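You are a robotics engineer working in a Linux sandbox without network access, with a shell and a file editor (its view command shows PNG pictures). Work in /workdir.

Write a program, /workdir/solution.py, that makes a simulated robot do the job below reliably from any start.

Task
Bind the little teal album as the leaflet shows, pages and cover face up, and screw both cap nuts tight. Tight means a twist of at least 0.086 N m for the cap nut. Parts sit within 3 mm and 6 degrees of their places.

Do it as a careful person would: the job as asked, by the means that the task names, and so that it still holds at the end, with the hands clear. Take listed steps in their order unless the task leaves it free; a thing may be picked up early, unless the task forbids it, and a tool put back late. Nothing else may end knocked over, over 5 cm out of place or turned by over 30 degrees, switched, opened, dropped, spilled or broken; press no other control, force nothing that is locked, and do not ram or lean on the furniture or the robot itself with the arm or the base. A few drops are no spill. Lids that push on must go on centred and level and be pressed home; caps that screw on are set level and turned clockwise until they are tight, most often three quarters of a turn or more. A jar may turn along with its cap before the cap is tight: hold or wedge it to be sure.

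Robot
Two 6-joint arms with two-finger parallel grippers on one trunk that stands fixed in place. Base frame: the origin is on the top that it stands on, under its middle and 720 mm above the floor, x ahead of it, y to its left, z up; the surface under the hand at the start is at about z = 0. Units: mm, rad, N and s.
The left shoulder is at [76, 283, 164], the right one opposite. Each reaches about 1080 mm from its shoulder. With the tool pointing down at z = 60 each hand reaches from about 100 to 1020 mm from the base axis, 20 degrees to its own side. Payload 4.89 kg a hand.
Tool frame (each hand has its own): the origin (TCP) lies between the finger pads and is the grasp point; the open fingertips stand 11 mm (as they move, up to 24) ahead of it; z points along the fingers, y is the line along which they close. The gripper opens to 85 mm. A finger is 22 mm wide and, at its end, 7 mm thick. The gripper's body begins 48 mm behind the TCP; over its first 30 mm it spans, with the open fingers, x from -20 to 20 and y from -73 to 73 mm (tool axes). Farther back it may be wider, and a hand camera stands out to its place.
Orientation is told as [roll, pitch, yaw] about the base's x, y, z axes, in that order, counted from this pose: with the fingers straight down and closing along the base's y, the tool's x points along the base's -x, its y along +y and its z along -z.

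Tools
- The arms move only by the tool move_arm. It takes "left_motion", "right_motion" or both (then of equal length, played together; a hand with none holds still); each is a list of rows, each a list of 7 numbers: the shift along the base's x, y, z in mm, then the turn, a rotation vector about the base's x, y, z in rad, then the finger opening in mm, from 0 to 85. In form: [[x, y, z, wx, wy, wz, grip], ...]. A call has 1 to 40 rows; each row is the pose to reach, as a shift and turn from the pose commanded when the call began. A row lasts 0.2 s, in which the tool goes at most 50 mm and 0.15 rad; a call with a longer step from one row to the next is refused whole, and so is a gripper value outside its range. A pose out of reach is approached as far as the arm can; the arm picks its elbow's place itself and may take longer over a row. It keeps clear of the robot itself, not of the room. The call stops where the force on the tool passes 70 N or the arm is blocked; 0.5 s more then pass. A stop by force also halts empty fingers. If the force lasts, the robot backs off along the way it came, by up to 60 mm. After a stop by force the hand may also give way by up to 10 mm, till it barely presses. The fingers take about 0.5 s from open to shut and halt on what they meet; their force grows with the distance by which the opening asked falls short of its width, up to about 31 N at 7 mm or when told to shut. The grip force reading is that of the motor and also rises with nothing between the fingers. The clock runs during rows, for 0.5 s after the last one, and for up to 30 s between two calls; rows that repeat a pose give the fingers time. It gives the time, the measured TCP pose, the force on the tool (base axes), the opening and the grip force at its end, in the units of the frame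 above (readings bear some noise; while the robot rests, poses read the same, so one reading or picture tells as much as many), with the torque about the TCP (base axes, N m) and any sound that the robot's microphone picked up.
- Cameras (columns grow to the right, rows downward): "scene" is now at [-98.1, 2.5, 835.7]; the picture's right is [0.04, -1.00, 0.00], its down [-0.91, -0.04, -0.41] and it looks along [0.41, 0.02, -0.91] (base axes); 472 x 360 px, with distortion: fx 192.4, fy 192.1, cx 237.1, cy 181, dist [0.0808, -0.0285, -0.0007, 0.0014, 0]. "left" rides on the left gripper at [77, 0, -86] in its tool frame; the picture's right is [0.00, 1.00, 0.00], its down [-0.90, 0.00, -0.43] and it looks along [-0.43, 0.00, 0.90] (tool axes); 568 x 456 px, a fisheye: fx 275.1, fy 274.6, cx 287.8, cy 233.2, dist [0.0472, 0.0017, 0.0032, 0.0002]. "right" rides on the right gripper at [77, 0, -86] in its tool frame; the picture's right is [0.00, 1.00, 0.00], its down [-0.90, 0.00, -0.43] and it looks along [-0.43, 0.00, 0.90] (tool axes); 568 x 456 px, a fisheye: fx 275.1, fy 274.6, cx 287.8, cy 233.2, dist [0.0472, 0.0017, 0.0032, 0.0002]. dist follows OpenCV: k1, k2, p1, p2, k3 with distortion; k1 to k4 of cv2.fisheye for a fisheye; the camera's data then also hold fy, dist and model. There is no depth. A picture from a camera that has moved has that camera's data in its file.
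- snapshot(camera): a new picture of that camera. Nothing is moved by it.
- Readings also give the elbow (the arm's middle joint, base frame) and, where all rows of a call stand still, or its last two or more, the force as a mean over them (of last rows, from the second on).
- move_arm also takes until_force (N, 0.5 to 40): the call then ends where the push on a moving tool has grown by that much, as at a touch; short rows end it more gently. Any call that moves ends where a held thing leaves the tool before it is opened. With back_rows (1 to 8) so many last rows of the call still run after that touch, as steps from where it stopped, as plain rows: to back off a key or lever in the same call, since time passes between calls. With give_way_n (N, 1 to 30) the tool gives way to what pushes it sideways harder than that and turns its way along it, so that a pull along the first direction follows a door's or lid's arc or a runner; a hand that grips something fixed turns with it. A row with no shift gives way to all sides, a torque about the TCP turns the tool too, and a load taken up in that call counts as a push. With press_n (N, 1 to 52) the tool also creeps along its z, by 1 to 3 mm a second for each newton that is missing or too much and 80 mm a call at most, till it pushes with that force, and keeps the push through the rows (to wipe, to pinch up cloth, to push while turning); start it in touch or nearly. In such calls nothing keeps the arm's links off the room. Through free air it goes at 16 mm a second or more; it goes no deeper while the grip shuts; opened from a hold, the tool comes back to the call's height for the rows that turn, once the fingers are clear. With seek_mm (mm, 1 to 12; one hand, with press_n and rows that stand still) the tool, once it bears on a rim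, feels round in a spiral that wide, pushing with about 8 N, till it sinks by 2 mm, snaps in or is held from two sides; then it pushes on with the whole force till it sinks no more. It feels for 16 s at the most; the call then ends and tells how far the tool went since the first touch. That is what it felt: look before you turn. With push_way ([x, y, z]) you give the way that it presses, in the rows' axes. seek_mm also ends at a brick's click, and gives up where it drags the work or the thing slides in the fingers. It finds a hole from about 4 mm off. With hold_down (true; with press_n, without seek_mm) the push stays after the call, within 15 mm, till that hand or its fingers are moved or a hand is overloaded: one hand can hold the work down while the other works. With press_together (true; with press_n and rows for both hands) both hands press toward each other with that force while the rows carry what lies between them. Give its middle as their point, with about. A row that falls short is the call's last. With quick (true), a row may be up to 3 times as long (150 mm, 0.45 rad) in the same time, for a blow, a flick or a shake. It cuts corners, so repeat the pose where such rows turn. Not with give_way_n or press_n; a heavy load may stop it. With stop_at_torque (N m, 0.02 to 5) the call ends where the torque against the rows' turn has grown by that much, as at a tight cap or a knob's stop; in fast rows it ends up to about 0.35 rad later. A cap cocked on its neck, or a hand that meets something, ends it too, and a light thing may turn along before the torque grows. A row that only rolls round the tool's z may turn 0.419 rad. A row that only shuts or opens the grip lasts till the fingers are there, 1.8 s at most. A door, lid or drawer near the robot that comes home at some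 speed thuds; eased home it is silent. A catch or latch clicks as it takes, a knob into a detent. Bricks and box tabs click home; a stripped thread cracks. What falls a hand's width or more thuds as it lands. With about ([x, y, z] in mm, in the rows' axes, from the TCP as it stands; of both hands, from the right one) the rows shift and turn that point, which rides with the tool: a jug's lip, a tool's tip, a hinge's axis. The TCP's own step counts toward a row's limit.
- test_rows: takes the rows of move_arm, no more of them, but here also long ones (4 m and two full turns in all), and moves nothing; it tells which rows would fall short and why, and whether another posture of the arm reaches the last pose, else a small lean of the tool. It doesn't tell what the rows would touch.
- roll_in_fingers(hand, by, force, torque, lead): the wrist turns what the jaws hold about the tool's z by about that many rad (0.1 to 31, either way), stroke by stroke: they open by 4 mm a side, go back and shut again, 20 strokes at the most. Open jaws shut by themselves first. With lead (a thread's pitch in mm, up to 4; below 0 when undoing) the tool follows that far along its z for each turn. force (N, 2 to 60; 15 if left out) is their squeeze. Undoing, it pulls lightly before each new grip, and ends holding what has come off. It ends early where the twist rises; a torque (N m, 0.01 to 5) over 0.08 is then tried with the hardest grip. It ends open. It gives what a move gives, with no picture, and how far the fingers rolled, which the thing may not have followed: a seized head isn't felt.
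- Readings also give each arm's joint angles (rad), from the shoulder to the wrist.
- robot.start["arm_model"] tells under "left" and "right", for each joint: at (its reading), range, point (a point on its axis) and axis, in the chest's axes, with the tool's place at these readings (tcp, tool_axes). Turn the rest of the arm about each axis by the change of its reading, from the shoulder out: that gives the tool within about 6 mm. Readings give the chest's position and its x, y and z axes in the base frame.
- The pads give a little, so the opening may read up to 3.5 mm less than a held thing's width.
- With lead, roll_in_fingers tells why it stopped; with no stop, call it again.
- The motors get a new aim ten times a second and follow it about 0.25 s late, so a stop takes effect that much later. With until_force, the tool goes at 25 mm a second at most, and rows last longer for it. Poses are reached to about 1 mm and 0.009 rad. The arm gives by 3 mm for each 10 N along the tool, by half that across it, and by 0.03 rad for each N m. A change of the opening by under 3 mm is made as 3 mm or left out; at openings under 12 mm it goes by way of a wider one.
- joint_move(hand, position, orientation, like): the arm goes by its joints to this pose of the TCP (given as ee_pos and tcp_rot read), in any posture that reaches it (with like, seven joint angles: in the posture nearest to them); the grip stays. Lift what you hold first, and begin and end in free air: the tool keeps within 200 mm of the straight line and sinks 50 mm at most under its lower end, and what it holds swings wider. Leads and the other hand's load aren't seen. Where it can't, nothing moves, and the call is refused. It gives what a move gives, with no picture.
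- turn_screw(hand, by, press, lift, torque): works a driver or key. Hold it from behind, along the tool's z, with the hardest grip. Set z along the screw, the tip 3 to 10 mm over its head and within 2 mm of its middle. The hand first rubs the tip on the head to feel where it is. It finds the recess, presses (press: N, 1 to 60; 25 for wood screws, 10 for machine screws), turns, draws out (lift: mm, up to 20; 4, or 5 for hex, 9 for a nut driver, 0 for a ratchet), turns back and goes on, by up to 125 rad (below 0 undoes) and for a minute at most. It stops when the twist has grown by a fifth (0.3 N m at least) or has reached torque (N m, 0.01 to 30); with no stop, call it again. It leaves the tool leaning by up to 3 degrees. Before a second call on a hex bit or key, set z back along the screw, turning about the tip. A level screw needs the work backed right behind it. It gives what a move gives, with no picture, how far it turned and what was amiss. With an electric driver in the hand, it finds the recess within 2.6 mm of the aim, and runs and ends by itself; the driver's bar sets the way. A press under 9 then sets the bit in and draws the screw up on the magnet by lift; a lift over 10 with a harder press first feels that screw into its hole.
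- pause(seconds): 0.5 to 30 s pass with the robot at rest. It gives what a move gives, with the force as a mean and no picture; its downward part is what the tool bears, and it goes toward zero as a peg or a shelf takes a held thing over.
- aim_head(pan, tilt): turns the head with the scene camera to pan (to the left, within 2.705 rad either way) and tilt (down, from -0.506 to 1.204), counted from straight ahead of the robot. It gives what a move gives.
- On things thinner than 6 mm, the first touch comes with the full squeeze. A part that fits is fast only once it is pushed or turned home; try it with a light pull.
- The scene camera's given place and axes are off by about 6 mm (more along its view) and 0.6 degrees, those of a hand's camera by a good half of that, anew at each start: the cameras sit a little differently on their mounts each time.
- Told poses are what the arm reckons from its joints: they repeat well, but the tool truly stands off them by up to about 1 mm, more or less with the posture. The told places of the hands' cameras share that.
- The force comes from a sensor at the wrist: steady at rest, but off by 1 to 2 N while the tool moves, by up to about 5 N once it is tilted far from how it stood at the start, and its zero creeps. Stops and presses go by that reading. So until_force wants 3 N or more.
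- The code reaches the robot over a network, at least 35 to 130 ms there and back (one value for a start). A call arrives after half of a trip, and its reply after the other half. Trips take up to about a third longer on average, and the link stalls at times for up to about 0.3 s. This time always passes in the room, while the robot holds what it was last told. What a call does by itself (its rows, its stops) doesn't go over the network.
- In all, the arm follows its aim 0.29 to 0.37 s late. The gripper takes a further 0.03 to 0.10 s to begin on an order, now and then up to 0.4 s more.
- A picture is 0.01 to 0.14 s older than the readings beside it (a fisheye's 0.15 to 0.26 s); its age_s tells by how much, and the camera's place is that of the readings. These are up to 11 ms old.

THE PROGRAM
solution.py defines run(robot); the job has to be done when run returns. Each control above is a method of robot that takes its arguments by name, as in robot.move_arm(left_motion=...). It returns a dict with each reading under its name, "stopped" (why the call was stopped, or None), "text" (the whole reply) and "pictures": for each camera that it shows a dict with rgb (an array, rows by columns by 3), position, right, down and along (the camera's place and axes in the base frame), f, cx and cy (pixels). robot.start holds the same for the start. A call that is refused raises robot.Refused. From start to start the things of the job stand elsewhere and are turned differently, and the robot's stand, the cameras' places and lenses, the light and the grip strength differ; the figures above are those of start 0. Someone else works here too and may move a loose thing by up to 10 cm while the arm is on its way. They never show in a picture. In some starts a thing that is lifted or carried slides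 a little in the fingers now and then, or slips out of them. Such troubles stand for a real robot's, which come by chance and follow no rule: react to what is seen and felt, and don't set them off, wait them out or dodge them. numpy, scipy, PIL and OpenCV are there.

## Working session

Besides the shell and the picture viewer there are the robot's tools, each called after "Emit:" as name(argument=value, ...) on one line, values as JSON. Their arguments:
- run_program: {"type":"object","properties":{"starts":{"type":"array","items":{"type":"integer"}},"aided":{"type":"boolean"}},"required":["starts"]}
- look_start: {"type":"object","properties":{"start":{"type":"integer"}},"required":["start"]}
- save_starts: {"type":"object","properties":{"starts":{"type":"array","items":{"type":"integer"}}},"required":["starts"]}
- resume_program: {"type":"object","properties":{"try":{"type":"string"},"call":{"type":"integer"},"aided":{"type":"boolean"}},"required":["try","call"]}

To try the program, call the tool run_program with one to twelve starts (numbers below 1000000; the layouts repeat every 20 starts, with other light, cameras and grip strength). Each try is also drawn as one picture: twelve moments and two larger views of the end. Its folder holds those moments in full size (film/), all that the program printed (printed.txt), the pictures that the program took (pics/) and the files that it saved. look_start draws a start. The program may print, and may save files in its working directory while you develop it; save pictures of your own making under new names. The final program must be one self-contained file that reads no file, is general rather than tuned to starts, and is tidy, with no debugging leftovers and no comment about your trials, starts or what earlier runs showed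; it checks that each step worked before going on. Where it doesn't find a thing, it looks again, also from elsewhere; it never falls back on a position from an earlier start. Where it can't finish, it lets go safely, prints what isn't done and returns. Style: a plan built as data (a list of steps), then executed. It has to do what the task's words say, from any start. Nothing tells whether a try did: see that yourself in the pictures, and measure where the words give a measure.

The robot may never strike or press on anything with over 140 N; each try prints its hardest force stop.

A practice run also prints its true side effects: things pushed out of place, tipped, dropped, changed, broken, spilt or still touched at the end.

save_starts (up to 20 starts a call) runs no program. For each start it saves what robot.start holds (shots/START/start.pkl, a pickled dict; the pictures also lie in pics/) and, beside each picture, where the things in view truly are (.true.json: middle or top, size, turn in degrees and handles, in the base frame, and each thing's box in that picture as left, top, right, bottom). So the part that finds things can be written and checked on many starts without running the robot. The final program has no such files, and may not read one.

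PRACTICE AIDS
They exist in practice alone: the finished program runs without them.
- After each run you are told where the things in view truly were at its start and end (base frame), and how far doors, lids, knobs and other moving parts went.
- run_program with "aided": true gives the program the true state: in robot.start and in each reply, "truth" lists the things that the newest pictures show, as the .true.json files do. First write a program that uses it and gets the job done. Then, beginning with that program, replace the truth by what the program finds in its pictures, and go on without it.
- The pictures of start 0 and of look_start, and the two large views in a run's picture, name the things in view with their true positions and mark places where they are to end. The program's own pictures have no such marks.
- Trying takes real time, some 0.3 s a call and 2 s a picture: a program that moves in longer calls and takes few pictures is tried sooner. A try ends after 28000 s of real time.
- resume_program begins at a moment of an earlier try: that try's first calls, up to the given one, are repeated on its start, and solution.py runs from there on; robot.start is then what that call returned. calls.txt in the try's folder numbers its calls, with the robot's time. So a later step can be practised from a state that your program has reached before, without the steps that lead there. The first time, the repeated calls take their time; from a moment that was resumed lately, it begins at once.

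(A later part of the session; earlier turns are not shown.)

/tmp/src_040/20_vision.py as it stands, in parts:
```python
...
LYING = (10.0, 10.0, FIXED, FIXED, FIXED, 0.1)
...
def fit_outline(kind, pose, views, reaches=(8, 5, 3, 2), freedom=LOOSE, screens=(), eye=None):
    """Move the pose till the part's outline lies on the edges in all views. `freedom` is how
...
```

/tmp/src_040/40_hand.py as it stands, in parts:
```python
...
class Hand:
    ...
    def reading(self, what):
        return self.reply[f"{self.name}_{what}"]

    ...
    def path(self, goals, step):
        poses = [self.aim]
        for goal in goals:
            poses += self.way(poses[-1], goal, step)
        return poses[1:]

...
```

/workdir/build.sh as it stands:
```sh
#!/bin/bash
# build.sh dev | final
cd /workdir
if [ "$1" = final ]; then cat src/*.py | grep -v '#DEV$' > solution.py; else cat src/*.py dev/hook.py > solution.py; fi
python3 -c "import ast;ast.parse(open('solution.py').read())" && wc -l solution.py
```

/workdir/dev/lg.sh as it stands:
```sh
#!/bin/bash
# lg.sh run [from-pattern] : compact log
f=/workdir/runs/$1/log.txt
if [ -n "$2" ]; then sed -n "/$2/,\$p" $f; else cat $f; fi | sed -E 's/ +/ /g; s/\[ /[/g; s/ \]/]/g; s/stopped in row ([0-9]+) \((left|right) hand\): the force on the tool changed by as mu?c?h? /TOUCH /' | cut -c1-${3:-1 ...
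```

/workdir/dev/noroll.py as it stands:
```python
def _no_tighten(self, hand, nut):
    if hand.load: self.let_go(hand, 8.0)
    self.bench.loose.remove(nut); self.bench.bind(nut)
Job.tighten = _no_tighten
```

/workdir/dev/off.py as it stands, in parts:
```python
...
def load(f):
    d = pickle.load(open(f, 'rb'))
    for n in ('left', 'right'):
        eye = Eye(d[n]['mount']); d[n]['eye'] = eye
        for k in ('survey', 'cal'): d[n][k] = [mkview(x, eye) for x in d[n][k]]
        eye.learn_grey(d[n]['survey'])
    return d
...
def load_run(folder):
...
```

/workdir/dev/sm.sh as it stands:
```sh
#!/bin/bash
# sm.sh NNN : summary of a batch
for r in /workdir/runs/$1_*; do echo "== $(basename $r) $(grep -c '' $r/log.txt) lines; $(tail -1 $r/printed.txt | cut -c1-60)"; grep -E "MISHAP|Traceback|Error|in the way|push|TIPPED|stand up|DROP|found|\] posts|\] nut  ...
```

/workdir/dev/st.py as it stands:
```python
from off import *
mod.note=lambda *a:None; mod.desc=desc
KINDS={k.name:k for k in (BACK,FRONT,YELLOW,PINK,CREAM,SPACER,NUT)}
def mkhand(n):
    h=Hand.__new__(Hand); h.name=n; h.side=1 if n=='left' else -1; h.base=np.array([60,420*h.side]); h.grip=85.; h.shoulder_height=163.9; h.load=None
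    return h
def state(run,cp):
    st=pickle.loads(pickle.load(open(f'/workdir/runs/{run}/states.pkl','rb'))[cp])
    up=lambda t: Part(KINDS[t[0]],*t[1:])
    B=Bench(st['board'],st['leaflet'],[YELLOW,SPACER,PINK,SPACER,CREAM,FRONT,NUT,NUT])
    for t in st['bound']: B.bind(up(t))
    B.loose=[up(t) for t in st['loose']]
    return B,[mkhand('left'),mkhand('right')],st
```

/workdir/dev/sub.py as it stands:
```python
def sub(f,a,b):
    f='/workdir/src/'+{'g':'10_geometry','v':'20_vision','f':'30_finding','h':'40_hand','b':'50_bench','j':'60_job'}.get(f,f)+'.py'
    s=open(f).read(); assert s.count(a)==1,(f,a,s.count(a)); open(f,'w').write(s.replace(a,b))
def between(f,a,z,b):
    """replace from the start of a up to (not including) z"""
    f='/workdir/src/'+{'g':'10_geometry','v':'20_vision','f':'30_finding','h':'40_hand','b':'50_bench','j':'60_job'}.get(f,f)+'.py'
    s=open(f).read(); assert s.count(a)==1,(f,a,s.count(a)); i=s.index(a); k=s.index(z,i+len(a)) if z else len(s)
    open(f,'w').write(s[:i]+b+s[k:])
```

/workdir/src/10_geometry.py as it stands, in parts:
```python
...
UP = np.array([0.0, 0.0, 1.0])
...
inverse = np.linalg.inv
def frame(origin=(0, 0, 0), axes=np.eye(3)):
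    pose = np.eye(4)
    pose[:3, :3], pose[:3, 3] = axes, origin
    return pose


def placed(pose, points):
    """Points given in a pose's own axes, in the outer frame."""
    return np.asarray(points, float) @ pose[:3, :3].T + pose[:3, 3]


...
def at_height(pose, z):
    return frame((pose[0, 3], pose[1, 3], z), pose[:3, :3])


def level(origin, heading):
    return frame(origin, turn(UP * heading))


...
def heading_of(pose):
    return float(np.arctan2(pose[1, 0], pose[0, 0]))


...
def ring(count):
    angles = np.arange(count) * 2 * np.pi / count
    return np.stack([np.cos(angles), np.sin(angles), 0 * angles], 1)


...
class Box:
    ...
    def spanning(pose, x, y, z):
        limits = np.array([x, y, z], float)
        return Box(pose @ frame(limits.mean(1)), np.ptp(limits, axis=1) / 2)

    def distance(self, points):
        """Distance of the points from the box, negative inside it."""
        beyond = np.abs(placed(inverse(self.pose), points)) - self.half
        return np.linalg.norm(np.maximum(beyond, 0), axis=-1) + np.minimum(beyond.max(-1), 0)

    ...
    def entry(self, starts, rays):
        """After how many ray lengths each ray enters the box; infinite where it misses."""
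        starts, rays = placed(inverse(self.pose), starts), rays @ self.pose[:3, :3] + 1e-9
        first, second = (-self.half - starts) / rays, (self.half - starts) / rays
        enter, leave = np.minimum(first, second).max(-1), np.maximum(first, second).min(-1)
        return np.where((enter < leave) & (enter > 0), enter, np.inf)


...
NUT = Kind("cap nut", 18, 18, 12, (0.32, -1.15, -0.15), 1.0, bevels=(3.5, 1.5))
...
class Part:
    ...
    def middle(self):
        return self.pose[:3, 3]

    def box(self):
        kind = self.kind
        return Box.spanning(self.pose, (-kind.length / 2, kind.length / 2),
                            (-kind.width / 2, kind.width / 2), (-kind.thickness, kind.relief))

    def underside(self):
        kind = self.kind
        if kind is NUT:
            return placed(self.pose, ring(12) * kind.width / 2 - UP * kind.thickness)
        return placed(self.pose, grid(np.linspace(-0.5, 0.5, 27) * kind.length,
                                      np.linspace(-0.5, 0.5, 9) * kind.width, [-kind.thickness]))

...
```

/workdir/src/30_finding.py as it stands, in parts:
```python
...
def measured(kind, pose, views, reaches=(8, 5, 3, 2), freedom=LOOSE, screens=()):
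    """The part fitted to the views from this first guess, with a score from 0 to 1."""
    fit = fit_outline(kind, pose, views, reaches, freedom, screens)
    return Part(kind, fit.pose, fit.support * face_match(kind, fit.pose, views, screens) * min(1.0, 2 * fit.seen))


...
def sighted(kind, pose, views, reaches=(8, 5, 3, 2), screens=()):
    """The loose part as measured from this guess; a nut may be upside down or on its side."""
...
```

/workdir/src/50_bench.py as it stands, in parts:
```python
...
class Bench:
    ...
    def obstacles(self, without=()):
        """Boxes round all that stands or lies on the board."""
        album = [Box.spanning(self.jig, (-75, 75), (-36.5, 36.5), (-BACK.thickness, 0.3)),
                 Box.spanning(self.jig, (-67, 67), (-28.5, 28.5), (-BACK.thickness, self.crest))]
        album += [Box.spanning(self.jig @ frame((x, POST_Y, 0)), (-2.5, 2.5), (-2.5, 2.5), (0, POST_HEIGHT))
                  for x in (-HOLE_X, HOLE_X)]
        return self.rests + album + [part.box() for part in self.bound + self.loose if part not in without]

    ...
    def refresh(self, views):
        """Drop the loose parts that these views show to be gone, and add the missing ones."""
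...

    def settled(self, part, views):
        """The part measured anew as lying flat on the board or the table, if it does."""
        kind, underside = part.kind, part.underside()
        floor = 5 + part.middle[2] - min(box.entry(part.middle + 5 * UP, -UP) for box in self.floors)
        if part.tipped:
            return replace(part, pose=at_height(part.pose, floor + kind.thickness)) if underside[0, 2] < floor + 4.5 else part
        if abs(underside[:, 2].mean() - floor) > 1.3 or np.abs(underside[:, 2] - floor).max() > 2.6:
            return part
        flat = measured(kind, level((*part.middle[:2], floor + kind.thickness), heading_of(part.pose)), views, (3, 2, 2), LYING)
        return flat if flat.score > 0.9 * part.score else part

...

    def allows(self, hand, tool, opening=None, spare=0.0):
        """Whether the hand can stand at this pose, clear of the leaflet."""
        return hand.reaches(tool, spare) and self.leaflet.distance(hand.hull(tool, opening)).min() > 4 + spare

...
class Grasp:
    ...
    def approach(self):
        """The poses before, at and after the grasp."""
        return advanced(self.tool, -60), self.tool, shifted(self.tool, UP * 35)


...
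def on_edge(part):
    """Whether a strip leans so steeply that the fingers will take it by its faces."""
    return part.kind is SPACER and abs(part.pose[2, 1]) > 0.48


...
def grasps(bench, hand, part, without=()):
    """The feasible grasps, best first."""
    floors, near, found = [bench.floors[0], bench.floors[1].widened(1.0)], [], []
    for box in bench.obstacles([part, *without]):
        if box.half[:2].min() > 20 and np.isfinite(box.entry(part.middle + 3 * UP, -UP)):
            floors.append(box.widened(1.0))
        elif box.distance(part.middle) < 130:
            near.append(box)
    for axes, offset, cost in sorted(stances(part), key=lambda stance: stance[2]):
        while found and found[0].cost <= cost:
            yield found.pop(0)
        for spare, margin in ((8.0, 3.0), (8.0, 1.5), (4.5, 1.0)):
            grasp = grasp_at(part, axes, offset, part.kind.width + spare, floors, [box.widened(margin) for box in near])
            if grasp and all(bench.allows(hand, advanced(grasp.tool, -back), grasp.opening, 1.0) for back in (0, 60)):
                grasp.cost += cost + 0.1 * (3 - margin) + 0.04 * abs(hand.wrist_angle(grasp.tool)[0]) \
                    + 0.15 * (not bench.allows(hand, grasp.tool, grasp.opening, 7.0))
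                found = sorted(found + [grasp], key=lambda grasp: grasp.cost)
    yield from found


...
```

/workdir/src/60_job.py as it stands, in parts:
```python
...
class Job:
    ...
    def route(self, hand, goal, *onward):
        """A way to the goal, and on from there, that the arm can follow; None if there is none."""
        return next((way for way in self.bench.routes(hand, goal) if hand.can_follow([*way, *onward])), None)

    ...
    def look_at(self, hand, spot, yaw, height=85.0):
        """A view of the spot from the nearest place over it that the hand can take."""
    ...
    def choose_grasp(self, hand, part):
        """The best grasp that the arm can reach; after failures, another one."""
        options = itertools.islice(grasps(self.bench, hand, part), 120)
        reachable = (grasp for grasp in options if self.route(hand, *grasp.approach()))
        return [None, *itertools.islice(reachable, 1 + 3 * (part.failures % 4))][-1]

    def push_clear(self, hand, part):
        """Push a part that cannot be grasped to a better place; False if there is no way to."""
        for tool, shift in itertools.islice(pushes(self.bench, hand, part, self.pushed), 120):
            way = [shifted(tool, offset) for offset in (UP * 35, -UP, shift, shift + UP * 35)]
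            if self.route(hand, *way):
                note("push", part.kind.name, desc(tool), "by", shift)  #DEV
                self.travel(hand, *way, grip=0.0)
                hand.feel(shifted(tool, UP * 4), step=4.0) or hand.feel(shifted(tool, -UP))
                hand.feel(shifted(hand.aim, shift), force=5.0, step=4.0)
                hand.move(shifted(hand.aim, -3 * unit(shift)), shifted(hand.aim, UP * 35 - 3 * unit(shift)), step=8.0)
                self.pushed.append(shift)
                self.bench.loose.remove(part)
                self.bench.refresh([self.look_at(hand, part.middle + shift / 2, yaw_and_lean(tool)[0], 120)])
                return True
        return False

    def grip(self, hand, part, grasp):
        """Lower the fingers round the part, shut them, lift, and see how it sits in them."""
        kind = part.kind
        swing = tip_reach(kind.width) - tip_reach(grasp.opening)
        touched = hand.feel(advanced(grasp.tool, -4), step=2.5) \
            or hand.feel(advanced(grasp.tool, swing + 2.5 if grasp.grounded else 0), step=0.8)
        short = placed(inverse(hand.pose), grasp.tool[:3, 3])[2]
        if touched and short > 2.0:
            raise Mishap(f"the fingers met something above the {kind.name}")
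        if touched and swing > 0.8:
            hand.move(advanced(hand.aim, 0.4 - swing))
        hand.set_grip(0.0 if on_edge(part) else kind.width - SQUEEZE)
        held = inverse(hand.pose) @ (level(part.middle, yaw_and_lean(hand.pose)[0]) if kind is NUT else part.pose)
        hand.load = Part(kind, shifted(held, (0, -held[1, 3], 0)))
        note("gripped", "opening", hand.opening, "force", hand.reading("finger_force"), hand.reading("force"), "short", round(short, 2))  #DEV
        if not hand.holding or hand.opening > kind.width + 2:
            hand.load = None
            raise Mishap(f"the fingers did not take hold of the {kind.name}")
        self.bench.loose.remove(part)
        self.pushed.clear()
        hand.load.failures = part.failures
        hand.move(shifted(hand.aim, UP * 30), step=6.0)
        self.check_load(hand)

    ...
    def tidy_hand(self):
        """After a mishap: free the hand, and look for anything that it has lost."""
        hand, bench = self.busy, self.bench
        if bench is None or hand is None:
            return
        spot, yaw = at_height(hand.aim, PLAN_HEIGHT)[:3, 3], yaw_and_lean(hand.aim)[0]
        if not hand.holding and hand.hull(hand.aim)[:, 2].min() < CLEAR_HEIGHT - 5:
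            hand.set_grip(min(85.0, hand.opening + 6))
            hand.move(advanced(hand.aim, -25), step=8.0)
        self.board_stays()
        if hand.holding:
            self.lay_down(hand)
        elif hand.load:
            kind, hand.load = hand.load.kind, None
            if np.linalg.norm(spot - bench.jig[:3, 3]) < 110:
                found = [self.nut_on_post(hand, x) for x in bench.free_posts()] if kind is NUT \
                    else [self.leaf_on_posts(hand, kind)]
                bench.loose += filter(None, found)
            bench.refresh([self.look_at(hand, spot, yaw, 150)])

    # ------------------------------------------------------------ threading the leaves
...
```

```bash
cd /workdir; dev/lg.sh 042_start73 "===== screw the first" 170 | grep -v "board watch\|<cp\|feel" | head -60; echo; dev/lg.sh 042_start79 "===== thread the pink" 170 | grep -v "board watch\|<cp" | head -90
```

```text
[123] ===== screw the first cap nut tight
[125] inspect cap nut [222.63 -45.41 18.78] hd -0.00 lean [-0. 0.] 0.88 
[125] grasp [222.63 -45.41 33.84] hd -135.00 lean [0. -0.] open 26.0 grounded False cost 0.0
[126] last look [222.61 -45.95 19.65] hd -0.00 lean [0. 0.] 0.88
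[126] gripped opening 17.5 force 17.1 [0.0, 0.0, 0.1] short 0.35
[127] in hand [0.32 0.1 -15.35] hd -0.00 lean [-0.1 0.1] 0.93 was [0.42 0. -15.31] hd -0.00 lean [-0.1 0.1] opening 17.5
[127] MISHAP the cap nut had to be stood level first
[128] lay down cap nut [249.76 55.22 17.6] hd -90.04 lean [0. 0.] on edge False
[130] inspect cap nut [249.49 55.13 20.19] hd -90.04 lean [0. -0.] 0.95 
[130] grasp [249.49 55.13 35.26] hd -120.00 lean [0. -0.] open 26.0 grounded False cost 0.0
[131] last look [249.66 55.02 19.34] hd -90.04 lean [0. -0.] 1.0
[131] gripped opening 17.5 force 17.4 [0.1, -0.3, 0.4] short 0.14
[132] in hand [-0.47 0.12 -15.5] hd 0.00 lean [-0.3 -0.2] 0.95 was [-0.03 0. -15.31] hd 0.00 lean [-0.3 -0.2] opening 17.5
[132] MISHAP the cap nut had to be stood level first
[133] lay down cap nut [249.76 55.22 17.6] hd -90.04 lean [0. 0.] on edge False
[135] inspect cap nut [249.06 55.52 19.06] hd -90.04 lean [-0. -0.] 0.95 
[135] grasp [249.06 55.52 34.13] hd -120.00 lean [0. -0.] open 26.0 grounded False cost 0.0
[136] last look [249.53 55.53 18.75] hd -90.04 lean [-0. -0.] 1.0
[136] gripped opening 18.0 force 16.7 [0.1, 0.0, 0.4] short -0.03
[137] in hand [-0.46 0.15 -15.26] hd 0.00 lean [-0.4 -0.1] 0.9 was [-0.16 0. -15.13] hd 0.00 lean [-0.4 -0.1] opening 18.0
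[137] MISHAP the cap nut had to be stood level first
[138] lay down cap nut [249.76 55.22 17.6] hd -90.04 lean [0. 0.] on edge False
[140] inspect cap nut [248.88 55.71 20.] hd -90.04 lean [0. -0.] 0.99 
[140] grasp [248.88 55.71 35.06] hd -120.00 lean [0. -0.] open 26.0 grounded False cost 0.0
[141] last look [249.13 55.46 19.25] hd -90.04 lean [0. -0.] 0.95
[141] gripped opening 17.5 force 17.2 [0.3, 0.0, 0.0] short -0.12
[142] in hand [-0.21 0.09 -15.16] hd -0.00 lean [-0.1 0.] 0.98 was [0.28 0. -14.95] hd 0.00 lean [-0.1 0.] opening 17.5
[142] MISHAP the cap nut had to be stood level first
[143] lay down cap nut [249.76 55.22 17.6] hd -90.04 lean [0. 0.] on edge False
[145] inspect cap nut [249.21 55.89 19.29] hd -90.04 lean [0. 0.] 0.88 
[145] grasp [249.21 55.89 34.35] hd -120.00 lean [0. -0.] open 26.0 grounded False cost 0.0
[146] last look [249.43 56.11 18.81] hd -90.04 lean [0. 0.] 1.0
[146] gripped opening 17.5 force 17.7 [0.1, -0.3, 0.5] short 0.05
[147] in hand [-0.53 0.1 -15.29] hd -0.00 lean [0. -0.4] 0.95 was [-0.36 0. -15.22] hd -0.00 lean [0. -0.4] opening 17.5
[147] MISHAP the cap nut had to be stood level first
[148] lay down cap nut [249.76 55.22 17.6] hd -90.04 lean [0. 0.] on edge False
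[150] inspect cap nut [249. 55.16 19.37] hd -90.04 lean [0. -0.] 0.9 
[150] grasp [249. 55.16 34.43] hd -120.00 lean [0. -0.] open 26.0 grounded False cost 0.0
[151] last look [249.17 55.25 18.79] hd -90.04 lean [0. -0.] 0.95
[151] gripped opening 18.0 force 17.2 [0.2, -0.2, 0.6] short -0.0
[152] in hand [0.26 0.11 -15.19] hd -0.00 lean [0.1 -0.] 0.95 was [0.56 0. -15.06] hd -0.00 lean [0.1 0.] opening 18.0
[152] MISHAP the cap nut had to be stood level first
[153] lay down cap nut [249.76 55.22 17.6] hd -90.04 lean [0. 0.] on edge False
[155] inspect cap nut [249.72 55.61 19.82] hd -90.04 lean [0. 0.] 0.96 
[155] grasp [249.72 55.61 34.88] hd -120.00 lean [0. -0.] open 26.0 grounded False cost 0.0
[156] last look [249.84 55.65 19.23] hd -90.04 lean [0. 0.] 1.0
[156] gripped opening 17.5 force 17.2 [0.3, -0.5, 0.4] short 0.32
[157] in hand [-0.38 0.1 -15.56] hd 0.00 lean [0.1 0.3] 0.93 was [0.02 0. -15.38] hd 0.00 lean [0.1 0.3] opening 17.5
[157] MISHAP the cap nut had to be stood level first
[158] lay down cap nut [249.76 55.22 17.6] hd -90.04 lean [0. 0.] on edge False
[160] inspect cap nut [249.5 55.05 19.65] hd -90.04 lean [0. 0.] 0.94 
[160] grasp [249.5 55.05 34.71] hd -120.00 lean [0. -0.] open 26.0 grounded False cost 0.0
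[161] last look [249.95 55.02 19.09] hd -90.04 lean [0. -0.] 1.0
[161] gripped opening 17.5 force 17.6 [-0.2, 0.0, 0.6] short -0.09
[162] in hand [-0.75 0.09 -15.17] hd -0.00 lean [0. -0.2] 0.95 was [-0.54 0. -15.08] hd -0.00 lean [0. -0.2] opening 17.5
[162] MISHAP the cap nut had to be stood level first
[163] lay down cap nut [249.76 55.22 17.6] hd -90.04 lean [0. 0.] on edge False
[165] inspect cap nut [248.94 55.04 19.02] hd -90.04 lean [0. -0.] 0.92 
[165] grasp [248.94 55.04 34.09] hd -120.00 lean [0. -0.] open 26.0 grounded False cost 0.0
[166] last look [249.27 55.21 18.9] hd -90.04 lean [0. -0.] 1.0

[45] ===== thread the pink page onto the posts
[46] inspect pink page [393.42 297.93 16.46] hd 102.38 lean [6.1 -0.6] 0.95 
[46] grasp [393.25 296.3 31.68] hd 102.38 lean [6.1 -0.6] open 64.0 grounded False cost 0.05
[47] last look [393.39 297.84 16.21] hd 102.32 lean [5.9 0.5] 0.98
[47] feel None [393.66 295.85 35.3] hd 102.31 lean [6. -0.3] [-0.3, 0.9, 0.0]
[47] feel None [393.56 296.25 31.6] hd 102.31 lean [6. -0.3] [0.1, 1.0, -0.9]
[47] gripped opening 55.7 force 20.9 [0.1, 0.0, -0.6] short 0.12
[48] in hand [0.5 0.01 -15.39] hd 179.49 lean [-0.2 -0.2] 0.93 was [-0.05 0. -15.42] hd -179.96 lean [0. -0.2] opening 55.7
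[48] DROP pink page [-105.45 40.38 59.33] hd -55.65 lean [-1.5 -0.8]
[48] MISHAP dropped on purpose
[50] shifted cream page [373.89 53.88 19.96] hd 91.59 lean [-0.1 0.1] to [372.62 53.42 20.71] hd 90.40 lean [-6.2 -8.2] 0.47
[50] found pink page [339.53 39.43 18.02] hd -143.57 lean [-7.3 -9.7] 0.98
[51] inspect pink page [339.74 39.86 18.27] hd -143.68 lean [-7.3 -9.5] 0.97 
[51] push pink page [261.75 11.42 35.87] hd 126.32 lean [-16.2 -11.9] by [66.87 49.17 0.]
[51] feel None [262.06 11.15 40.2] hd 126.08 lean [-16.3 -11.8] [-0.3, 0.2, -1.3]
[51] feel None [262.06 11.15 34.8] hd 126.08 lean [-16.3 -11.8] [-0.2, -0.8, -0.9]
[51] feel None [328.76 60.85 34.8] hd 126.08 lean [-16.3 -11.8] [0.0, -0.9, -1.3]
[52] gone cream page [372.62 53.42 20.71] hd 90.40 lean [-6.2 -8.2] 0.01
[52] found pink page [395.55 90.75 18.09] hd -142.99 lean [-5.5 0.] 0.97
[52] MISHAP the pink page had to be pushed clear first
[54] shifted spacer strip [305.57 157.26 13.82] hd -116.50 lean [21.2 42.6] to [306.21 156.29 16.34] hd -115.83 lean [20.5 45.] 0.83
[54] inspect pink page [395.78 90.65 17.05] hd -143.13 lean [-6.6 -0.7] 0.97 
[54] grasp [408.38 102. 31.28] hd -143.13 lean [-6.6 -0.7] open 64.0 grounded False cost 0.23
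[55] last look [395.47 90.69 16.95] hd -143.09 lean [-6.3 -0.7] 0.94
[55] feel None [408.26 102.25 35.] hd -143.22 lean [-6.5 -0.7] [-0.1, -0.4, -0.4]
[55] feel None [408.06 102.45 31.8] hd -143.22 lean [-6.5 -0.7] [0.4, -0.3, 1.2]
[55] gripped opening 53.3 force 2.9 [-0.7, 1.9, 10.0] short 0.64
[55] MISHAP the left hand was stopped: stopped in row 4 (left hand): the held thing left the tool; the commanded pose is now the measured one
[57] shifted spacer strip [306.21 156.29 16.34] hd -115.83 lean [20.5 45.] to [306.66 155.57 18.68] hd -115.31 lean [18.7 45.4] 0.95
[57] found pink page [396.72 88.33 17.08] hd -143.63 lean [-7. -1.6] 0.95
[58] inspect pink page [396.64 88.79 17.23] hd -143.55 lean [-7.3 -1.2] 0.98 
[58] grasp [402.75 95.48 31.99] hd -143.55 lean [-7.3 -1.2] open 64.0 grounded False cost 0.18
[59] last look [396.84 89. 17.17] hd -143.43 lean [-6.6 -0.8] 0.94
[59] feel None [403.46 95.65 35.9] hd -143.50 lean [-7.2 -1.2] [-0.5, 0.6, -1.1]
[59] feel None [402.86 95.85 32.4] hd -143.50 lean [-7.2 -1.2] [-0.8, -0.8, 0.1]
[59] gripped opening 53.3 force 4.7 [-2.2, 3.1, 8.5] short 0.64
[59] MISHAP the left hand was stopped: stopped in row 4 (left hand): the held thing left the tool; the commanded pose is now the measured one
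[61] shifted spacer strip [306.66 155.57 18.68] hd -115.31 lean [18.7 45.4] to [305.84 156.15 16.32] hd -115.93 lean [19.7 43.5] 0.93
[61] found pink page [398.05 86.54 17.04] hd -143.85 lean [-6.6 -1.] 0.93
[62] inspect pink page [398.11 86.96 17.45] hd -143.86 lean [-7.3 -1.2] 0.97 
[62] grasp [410.7 98.32 31.7] hd -143.86 lean [-7.3 -1.2] open 64.0 grounded False cost 0.23
[63] last look [398.16 87.29 17.48] hd -143.76 lean [-6.7 -0.9] 0.93
[63] feel None [410.26 98.75 35.5] hd -143.90 lean [-7. -1.1] [0.0, -0.5, -0.3]
[63] feel None [410.56 98.05 32.2] hd -143.90 lean [-7. -1.1] [-0.5, -1.2, 1.1]
[63] gripped opening 53.3 force 5.2 [-1.8, 2.0, 12.2] short 0.59
[63] MISHAP the pink page slipped out of the fingers
[65] found pink page [398.33 87.6 17.34] hd -144.88 lean [-7. -0.9] 0.99
[66] inspect pink page [398.45 88.01 16.68] hd -144.91 lean [-6.8 -1.] 0.95 
[66] grasp [411.27 99.01 31.] hd -144.91 lean [-6.8 -1.] open 64.0 grounded False cost 0.23
[67] last look [398.47 88.18 17.21] hd -144.81 lean [-6.1 -0.4] 0.92
[67] feel None [411.46 99.25 35.] hd -144.71 lean [-6.9 -1.] [-0.4, 0.4, -0.5]
[67] feel None [411.56 99.05 31.7] hd -144.71 lean [-6.8 -0.9] [-0.3, -0.3, 1.6]
[67] gripped opening 54.7 force 3.1 [0.2, 2.2, 10.6] short 0.47
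[67] MISHAP the left hand was stopped: stopped in row 4 (left hand): the held thing left the tool; the commanded pose is now the measured one
[68] lay down pink page [415.78 -26.04 8.2] hd -90.02 lean [0. 0.] on edge False
[68] feel None [415.46 -9.05 32.7] hd -89.93 lean [-0.1 -0.] [-0.5, 0.4, -0.5]
[68] feel TOUCH [415.36 -9.15 26.6] hd -89.93 lean [-0.1 -0.] [0.2, -0.1, -0.5]
[69] gone pink page [415.78 -26.04 8.2] hd -90.02 lean [0. 0.] 0.03
[69] found pink page [400.4 85.85 17.99] hd -144.80 lean [-8.6 -0.4] 0.94
[69] MISHAP the pink page is no longer where it was
[71] inspect pink page [399.93 85.98 17.39] hd -145.08 lean [-7.5 -1.] 0.97 
[71] grasp [412.77 97.12 31.58] hd -145.08 lean [-7.5 -1.] open 64.0 grounded False cost 0.23
[72] last look [400.14 85.82 17.45] hd -145.03 lean [-6.8 -0.8] 0.91
[72] feel None [412.76 97.05 35.8] hd -144.88 lean [-7.4 -1.1] [0.5, 0.5, -1.2]
[72] feel None [412.86 96.95 32.] hd -144.88 lean [-7.4 -1.1] [0.7, 0.6, 0.1]
[72] gripped opening 53.5 force 4.5 [-0.2, 1.5, 7.7] short 0.29
[72] MISHAP the left hand was stopped: stopped in row 4 (left hand): the held thing left the tool; the commanded pose is now the measured one
[74] found pink page [401. 83.71 17.48] hd -145.05 lean [-6.9 -1.] 0.96
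[75] inspect pink page [401.21 84.12 17.14] hd -145.03 lean [-7.1 -0.9] 0.96 
[75] grasp [414.07 95.17 31.37] hd -145.03 lean [-7.1 -0.9] open 64.0 grounded False cost 0.38
[76] last look [400.96 84.29 17.3] hd -144.96 lean [-6.9 -0.5] 0.94
[76] feel None [413.76 95.65 35.7] hd -144.99 lean [-6.9 -0.7] [-0.2, 0.1, -0.6]
[76] feel None [413.46 95.75 31.9] hd -144.99 lean [-6.9 -0.7] [0.8, 0.6, -0.1]
[76] gripped opening 53.5 force 6.2 [-0.2, 1.1, 8.9] short 0.53
[76] MISHAP the left hand was stopped: stopped in row 4 (left hand): the held thing left the tool; the commanded pose is now the measured one
[78] found pink page [402.68 81.95 17.78] hd -145.13 lean [-7.6 -1.] 1.0
[79] inspect pink page [402.82 81.93 17.9] hd -145.03 lean [-7.9 -0.9] 0.98 
[79] grasp [402.57 84.05 33.22] hd -145.03 lean [-7.9 -0.9] open 64.0 grounded False cost 0.17
[80] last look [402.97 82.06 17.57] hd -145.03 lean [-6.7 -0.5] 0.94
[80] feel None [402.16 85.05 36.6] hd -145.11 lean [-7.2 -0.9] [-0.5, -0.4, -0.6]
[80] feel TOUCH [402.56 83.75 33.3] hd -145.11 lean [-7.2 -0.9] [0.1, 0.2, -0.2]
[80] gripped opening 53.3 force 3.8 [-0.6, 0.2, 5.2] short 0.4
[80] MISHAP the left hand was stopped: stopped in row 3 (left hand): the held thing left the tool; the commanded pose is now the measured one
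[82] found pink page [402.38 81.94 17.74] hd -145.23 lean [-7. -0.6] 0.95
[83] inspect pink page [402.44 82.56 17.66] hd -145.23 lean [-7.9 -1.] 0.98 
[83] grasp [415.29 93.78 31.79] hd -145.23 lean [-7.9 -1.] open 64.0 grounded False cost 0.23
[84] last look [402.49 82.28 17.71] hd -145.15 lean [-6.9 -0.8] 0.92
[84] feel None [415.16 93.95 36.2] hd -145.11 lean [-7.9 -1.] [-0.2, 0.2, -1.0]
[84] feel None [415.06 93.95 32.4] hd -145.11 lean [-7.7 -1.] [1.0, -0.6, 0.6]
[84] gripped opening 53.3 force 4.1 [-3.1, 2.9, 11.0] short 0.48
```

```bash
cd /workdir && grep -h "gripped" runs/042_*/log.txt runs/038_*/log.txt | awk '{print int($4+0.5), int($6/2)*2}' | sort -n -k1 -k2 | uniq -c | tr '\n' ';'; echo; grep -h -E "MISHAP" runs/042_start7{0,4,5,6,7,8}/log.txt | sed -E 's/^\[[0-9]+\] //; s/row [0-9]+//; s/(yellow|pink|cream) page/page/' | cut -c1-110 | sort | uniq -c | sort -rn; dev/sm.sh 042 | grep -c push
```

```text
      1 3 16;      1 3 38;      2 14 14;     16 14 18;     25 14 20;      4 14 22;      3 14 24;      4 14 26;      1 14 30;     16 18 16;     20 18 18;     20 18 20;      5 18 22;      2 18 24;      1 18 26;      4 18 28;      1 51 0;      3 52 0;      4 53 2;      3 53 4;      2 54 4;      1 54 6;      4 54 16;      1 54 18;      1 55 2;      1 55 6;      2 55 18;      2 55 20;     14 56 16;     34 56 18;     19 56 20;      1 56 22;      4 56 24;      3 56 28;      4 57 16;      7 57 18;      9 57 20;      2 57 22;      1 57 24;      2 57 28;
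     48 MISHAP dropped on purpose
      5 MISHAP the page sits askew in the fingers
      5 MISHAP the cap nut had to be stood level first
      3 MISHAP the page had to be pushed clear first
      3 MISHAP the cap nut has moved
      3 MISHAP the cap nut had to be stood upright first
      2 MISHAP the front cover had to be pushed clear first
      1 MISHAP the spacer strip sits askew in the fingers
      1 MISHAP the right hand was stopped: stopped in  (right hand): the held thing left the tool; the commanded pose 
      1 MISHAP the left hand was stopped: stopped in  (left hand): the held thing left the tool; the commanded pose is
      1 MISHAP the front cover sits askew in the fingers
      1 MISHAP the front cover is not clearly seen in the fingers
      1 MISHAP the fingers did not take hold of the page
14
```

```bash
cd /workdir && python3 - <<'E'
import sys; sys.path.insert(0,'dev')
from sub import *
between('b','''    def settled(self, part, views):''','''    def allows(''','''    def floor_under(self, points):
        """The height of the board or the table under each of these points."""
        points = points + 10 * UP
        return points[..., 2] - np.min([box.entry(points, -UP) for box in self.floors], 0)

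    def stands_level(self, nut):
        """Whether a nut stands squarely on the board or the table, leaning on nothing."""
        floors = self.floor_under(nut.middle + 1.5 * ring(12))
        foot = at_height(nut.pose, floors[0] + 1.5)[:3, 3]
        return np.abs(nut.middle[2] - NUT.thickness - floors).max() < 4.0 and np.ptp(floors) < 1 \\
            and all(box.distance(foot + 7.5 * ring(12)).min() > 0.2 for box in self.floors + self.obstacles([nut]))

    def settled(self, part, views):
        """The part measured anew as lying flat on the board or the table, if it does."""
        kind, floor = part.kind, self.floor_under(part.middle)
        flat = level((*part.middle[:2], floor + kind.thickness), heading_of(part.pose))
        if kind is NUT:
            if not self.stands_level(part):
                return part
            return replace(part, pose=flat if part.tipped else fit_outline(NUT, flat, views, (3, 2, 2), LYING).pose)
        gaps = part.underside()[:, 2] - floor
        if abs(gaps.mean()) > 1.3 or np.abs(gaps).max() > 2.6:
            return part
        lying = measured(kind, flat, views, (3, 2, 2), LYING)
        return lying if lying.score > 0.9 * part.score else part

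''')
sub('b','''            near.append(box)
''','''            near.append(box)
    if part.failures % 2 and part.kind is not NUT and not on_edge(part):    # it may lie on something unseen
        floors.append(Box.spanning(part.pose, (-90, 90), (-60, 60), (-part.kind.thickness - 5, -part.kind.thickness)))
''')
between('j','''        options = itertools.islice(grasps(self.bench, hand, part), 120)''','''    def push_clear''','''        skipped = 12 * (part.failures // 2 % 3)
        options = itertools.chain(*(itertools.islice(grasps(self.bench, hand, part), *span)
                                    for span in ((skipped, 120), (skipped,))))
        return next((grasp for grasp in options if self.route(hand, *grasp.approach())), None)

''')
sub('j','''        if not hand.holding or hand.opening > kind.width + 2:''','''        if not hand.holding or hand.opening > kind.width + 2 or hand.reading("finger_force") < 9:''')
sub('j','''            kind, hand.load = hand.load.kind, None
''','''            kind, failures, hand.load = hand.load.kind, hand.load.failures, None
''')
sub('j','''            bench.refresh([self.look_at(hand, spot, yaw, 150)])
''','''            known = list(bench.loose)
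            bench.refresh([self.look_at(hand, spot, yaw, 150)])
            for part in bench.lying(kind):
                part.failures = part.failures if part in known else failures
''')
E
cat > dev/t27.py <<'E'
from st import *
import re
# stands_level / settled on the nuts of earlier runs, against the truth at the start
for run in sorted(glob.glob('/workdir/runs/038_*')+glob.glob('/workdir/runs/042_*')):
    log=open(run+'/log.txt').read(); out=[]
    ms=list(re.finditer(r'\[(\d+)\] inspect cap nut \[(.*?)\]',log))[:4]
    if not ms: continue
    V,_=load_run(run); B,_,_=state(run[-11:],1); B.loose=[]
    for m in ms:
        i=int(m[1]); vs=V[i-2:i]; p=sighted(NUT,frame(np.array(m[2].split(),float)),vs,(6,4,3,2,2)); q=B.settled(p,vs)
        x=placed(inverse(B.board),p.middle)
        out.append(f'z{p.middle[2]:.1f}->{q.middle[2]:.1f} {"L" if B.stands_level(q) else "-"} edge{120-abs(x[1]):.0f}')
    print(run[-11:],' | '.join(out))
E
cd dev; python3 t27.py
```

```text
038_start61 z18.9->18.1 L edge114 | z12.7->12.1 L edge-11 | z19.0->18.1 L edge30
038_start62 z19.3->18.3 L edge16 | z18.8->18.3 L edge21
038_start63 z17.8->18.1 L edge4 | z18.7->18.1 L edge5 | z18.9->18.1 L edge5
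038_start64 z19.4->17.8 L edge28 | z18.8->17.8 L edge2
038_start65 z18.4->17.8 L edge32 | z19.3->17.8 L edge99
038_start66 z18.4->18.3 L edge71 | z18.5->18.3 L edge113 | z19.1->18.3 L edge65
038_start68 z18.8->18.2 L edge41 | z15.2->12.2 L edge-9 | z18.5->18.2 L edge29
038_start69 z18.8->18.0 L edge10 | z18.4->18.0 L edge18
038_start71 z18.4->18.0 L edge15 | z20.4->18.0 L edge45 | z18.1->18.0 L edge55
042_start70 z17.0->18.2 L edge62 | z20.1->18.2 L edge102 | z18.1->18.2 L edge119 | z15.6->15.6 - edge-7
042_start73 z18.7->17.6 L edge3 | z20.2->17.6 L edge30 | z19.0->17.6 L edge29 | z20.0->17.6 L edge29
042_start74 z18.4->18.2 L edge2 | z22.3->22.3 - edge26 | z19.5->18.2 L edge30 | z16.0->16.0 - edge-6
042_start75 z18.1->17.9 L edge27 | z36.5->36.5 - edge55 | z18.9->17.9 L edge90 | z19.8->17.9 L edge26
042_start76 z18.3->18.1 L edge100 | z18.8->18.1 L edge114 | z17.8->18.1 L edge108 | z18.1->18.1 L edge114
042_start77 z18.4->17.9 L edge8 | z21.6->17.9 L edge93 | z18.9->17.9 L edge104 | z15.9->15.9 - edge-7
042_start78 z19.1->17.9 L edge104 | z19.1->17.9 L edge25 | z19.2->17.9 L edge37
```

```bash
cd /workdir && python3 - <<'E'
import sys; sys.path.insert(0,'dev')
from sub import *
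sub('b','''box.distance(foot + 7.5 * ring(12)).min() > 0.2''','''box.distance(foot + 12 * ring(24)).min() > 0.2''')
E
cd dev; python3 t27.py | grep -E "edge-"; cd ..; ./build.sh dev; cat dev/noroll.py dev/drop.py >> solution.py
```

```text
038_start61 z18.9->18.1 L edge114 | z12.7->12.7 - edge-11 | z19.0->18.1 L edge30
038_start68 z18.8->18.2 L edge41 | z15.2->15.2 - edge-9 | z18.5->18.2 L edge29
042_start70 z17.0->18.2 L edge62 | z20.1->18.2 L edge102 | z18.1->18.2 L edge119 | z15.6->15.6 - edge-7
042_start74 z18.4->18.2 L edge2 | z22.3->22.3 - edge26 | z19.5->18.2 L edge30 | z16.0->16.0 - edge-6
042_start77 z18.4->17.9 L edge8 | z21.6->21.6 - edge93 | z18.9->17.9 L edge104 | z15.9->15.9 - edge-7
1936 solution.py
```

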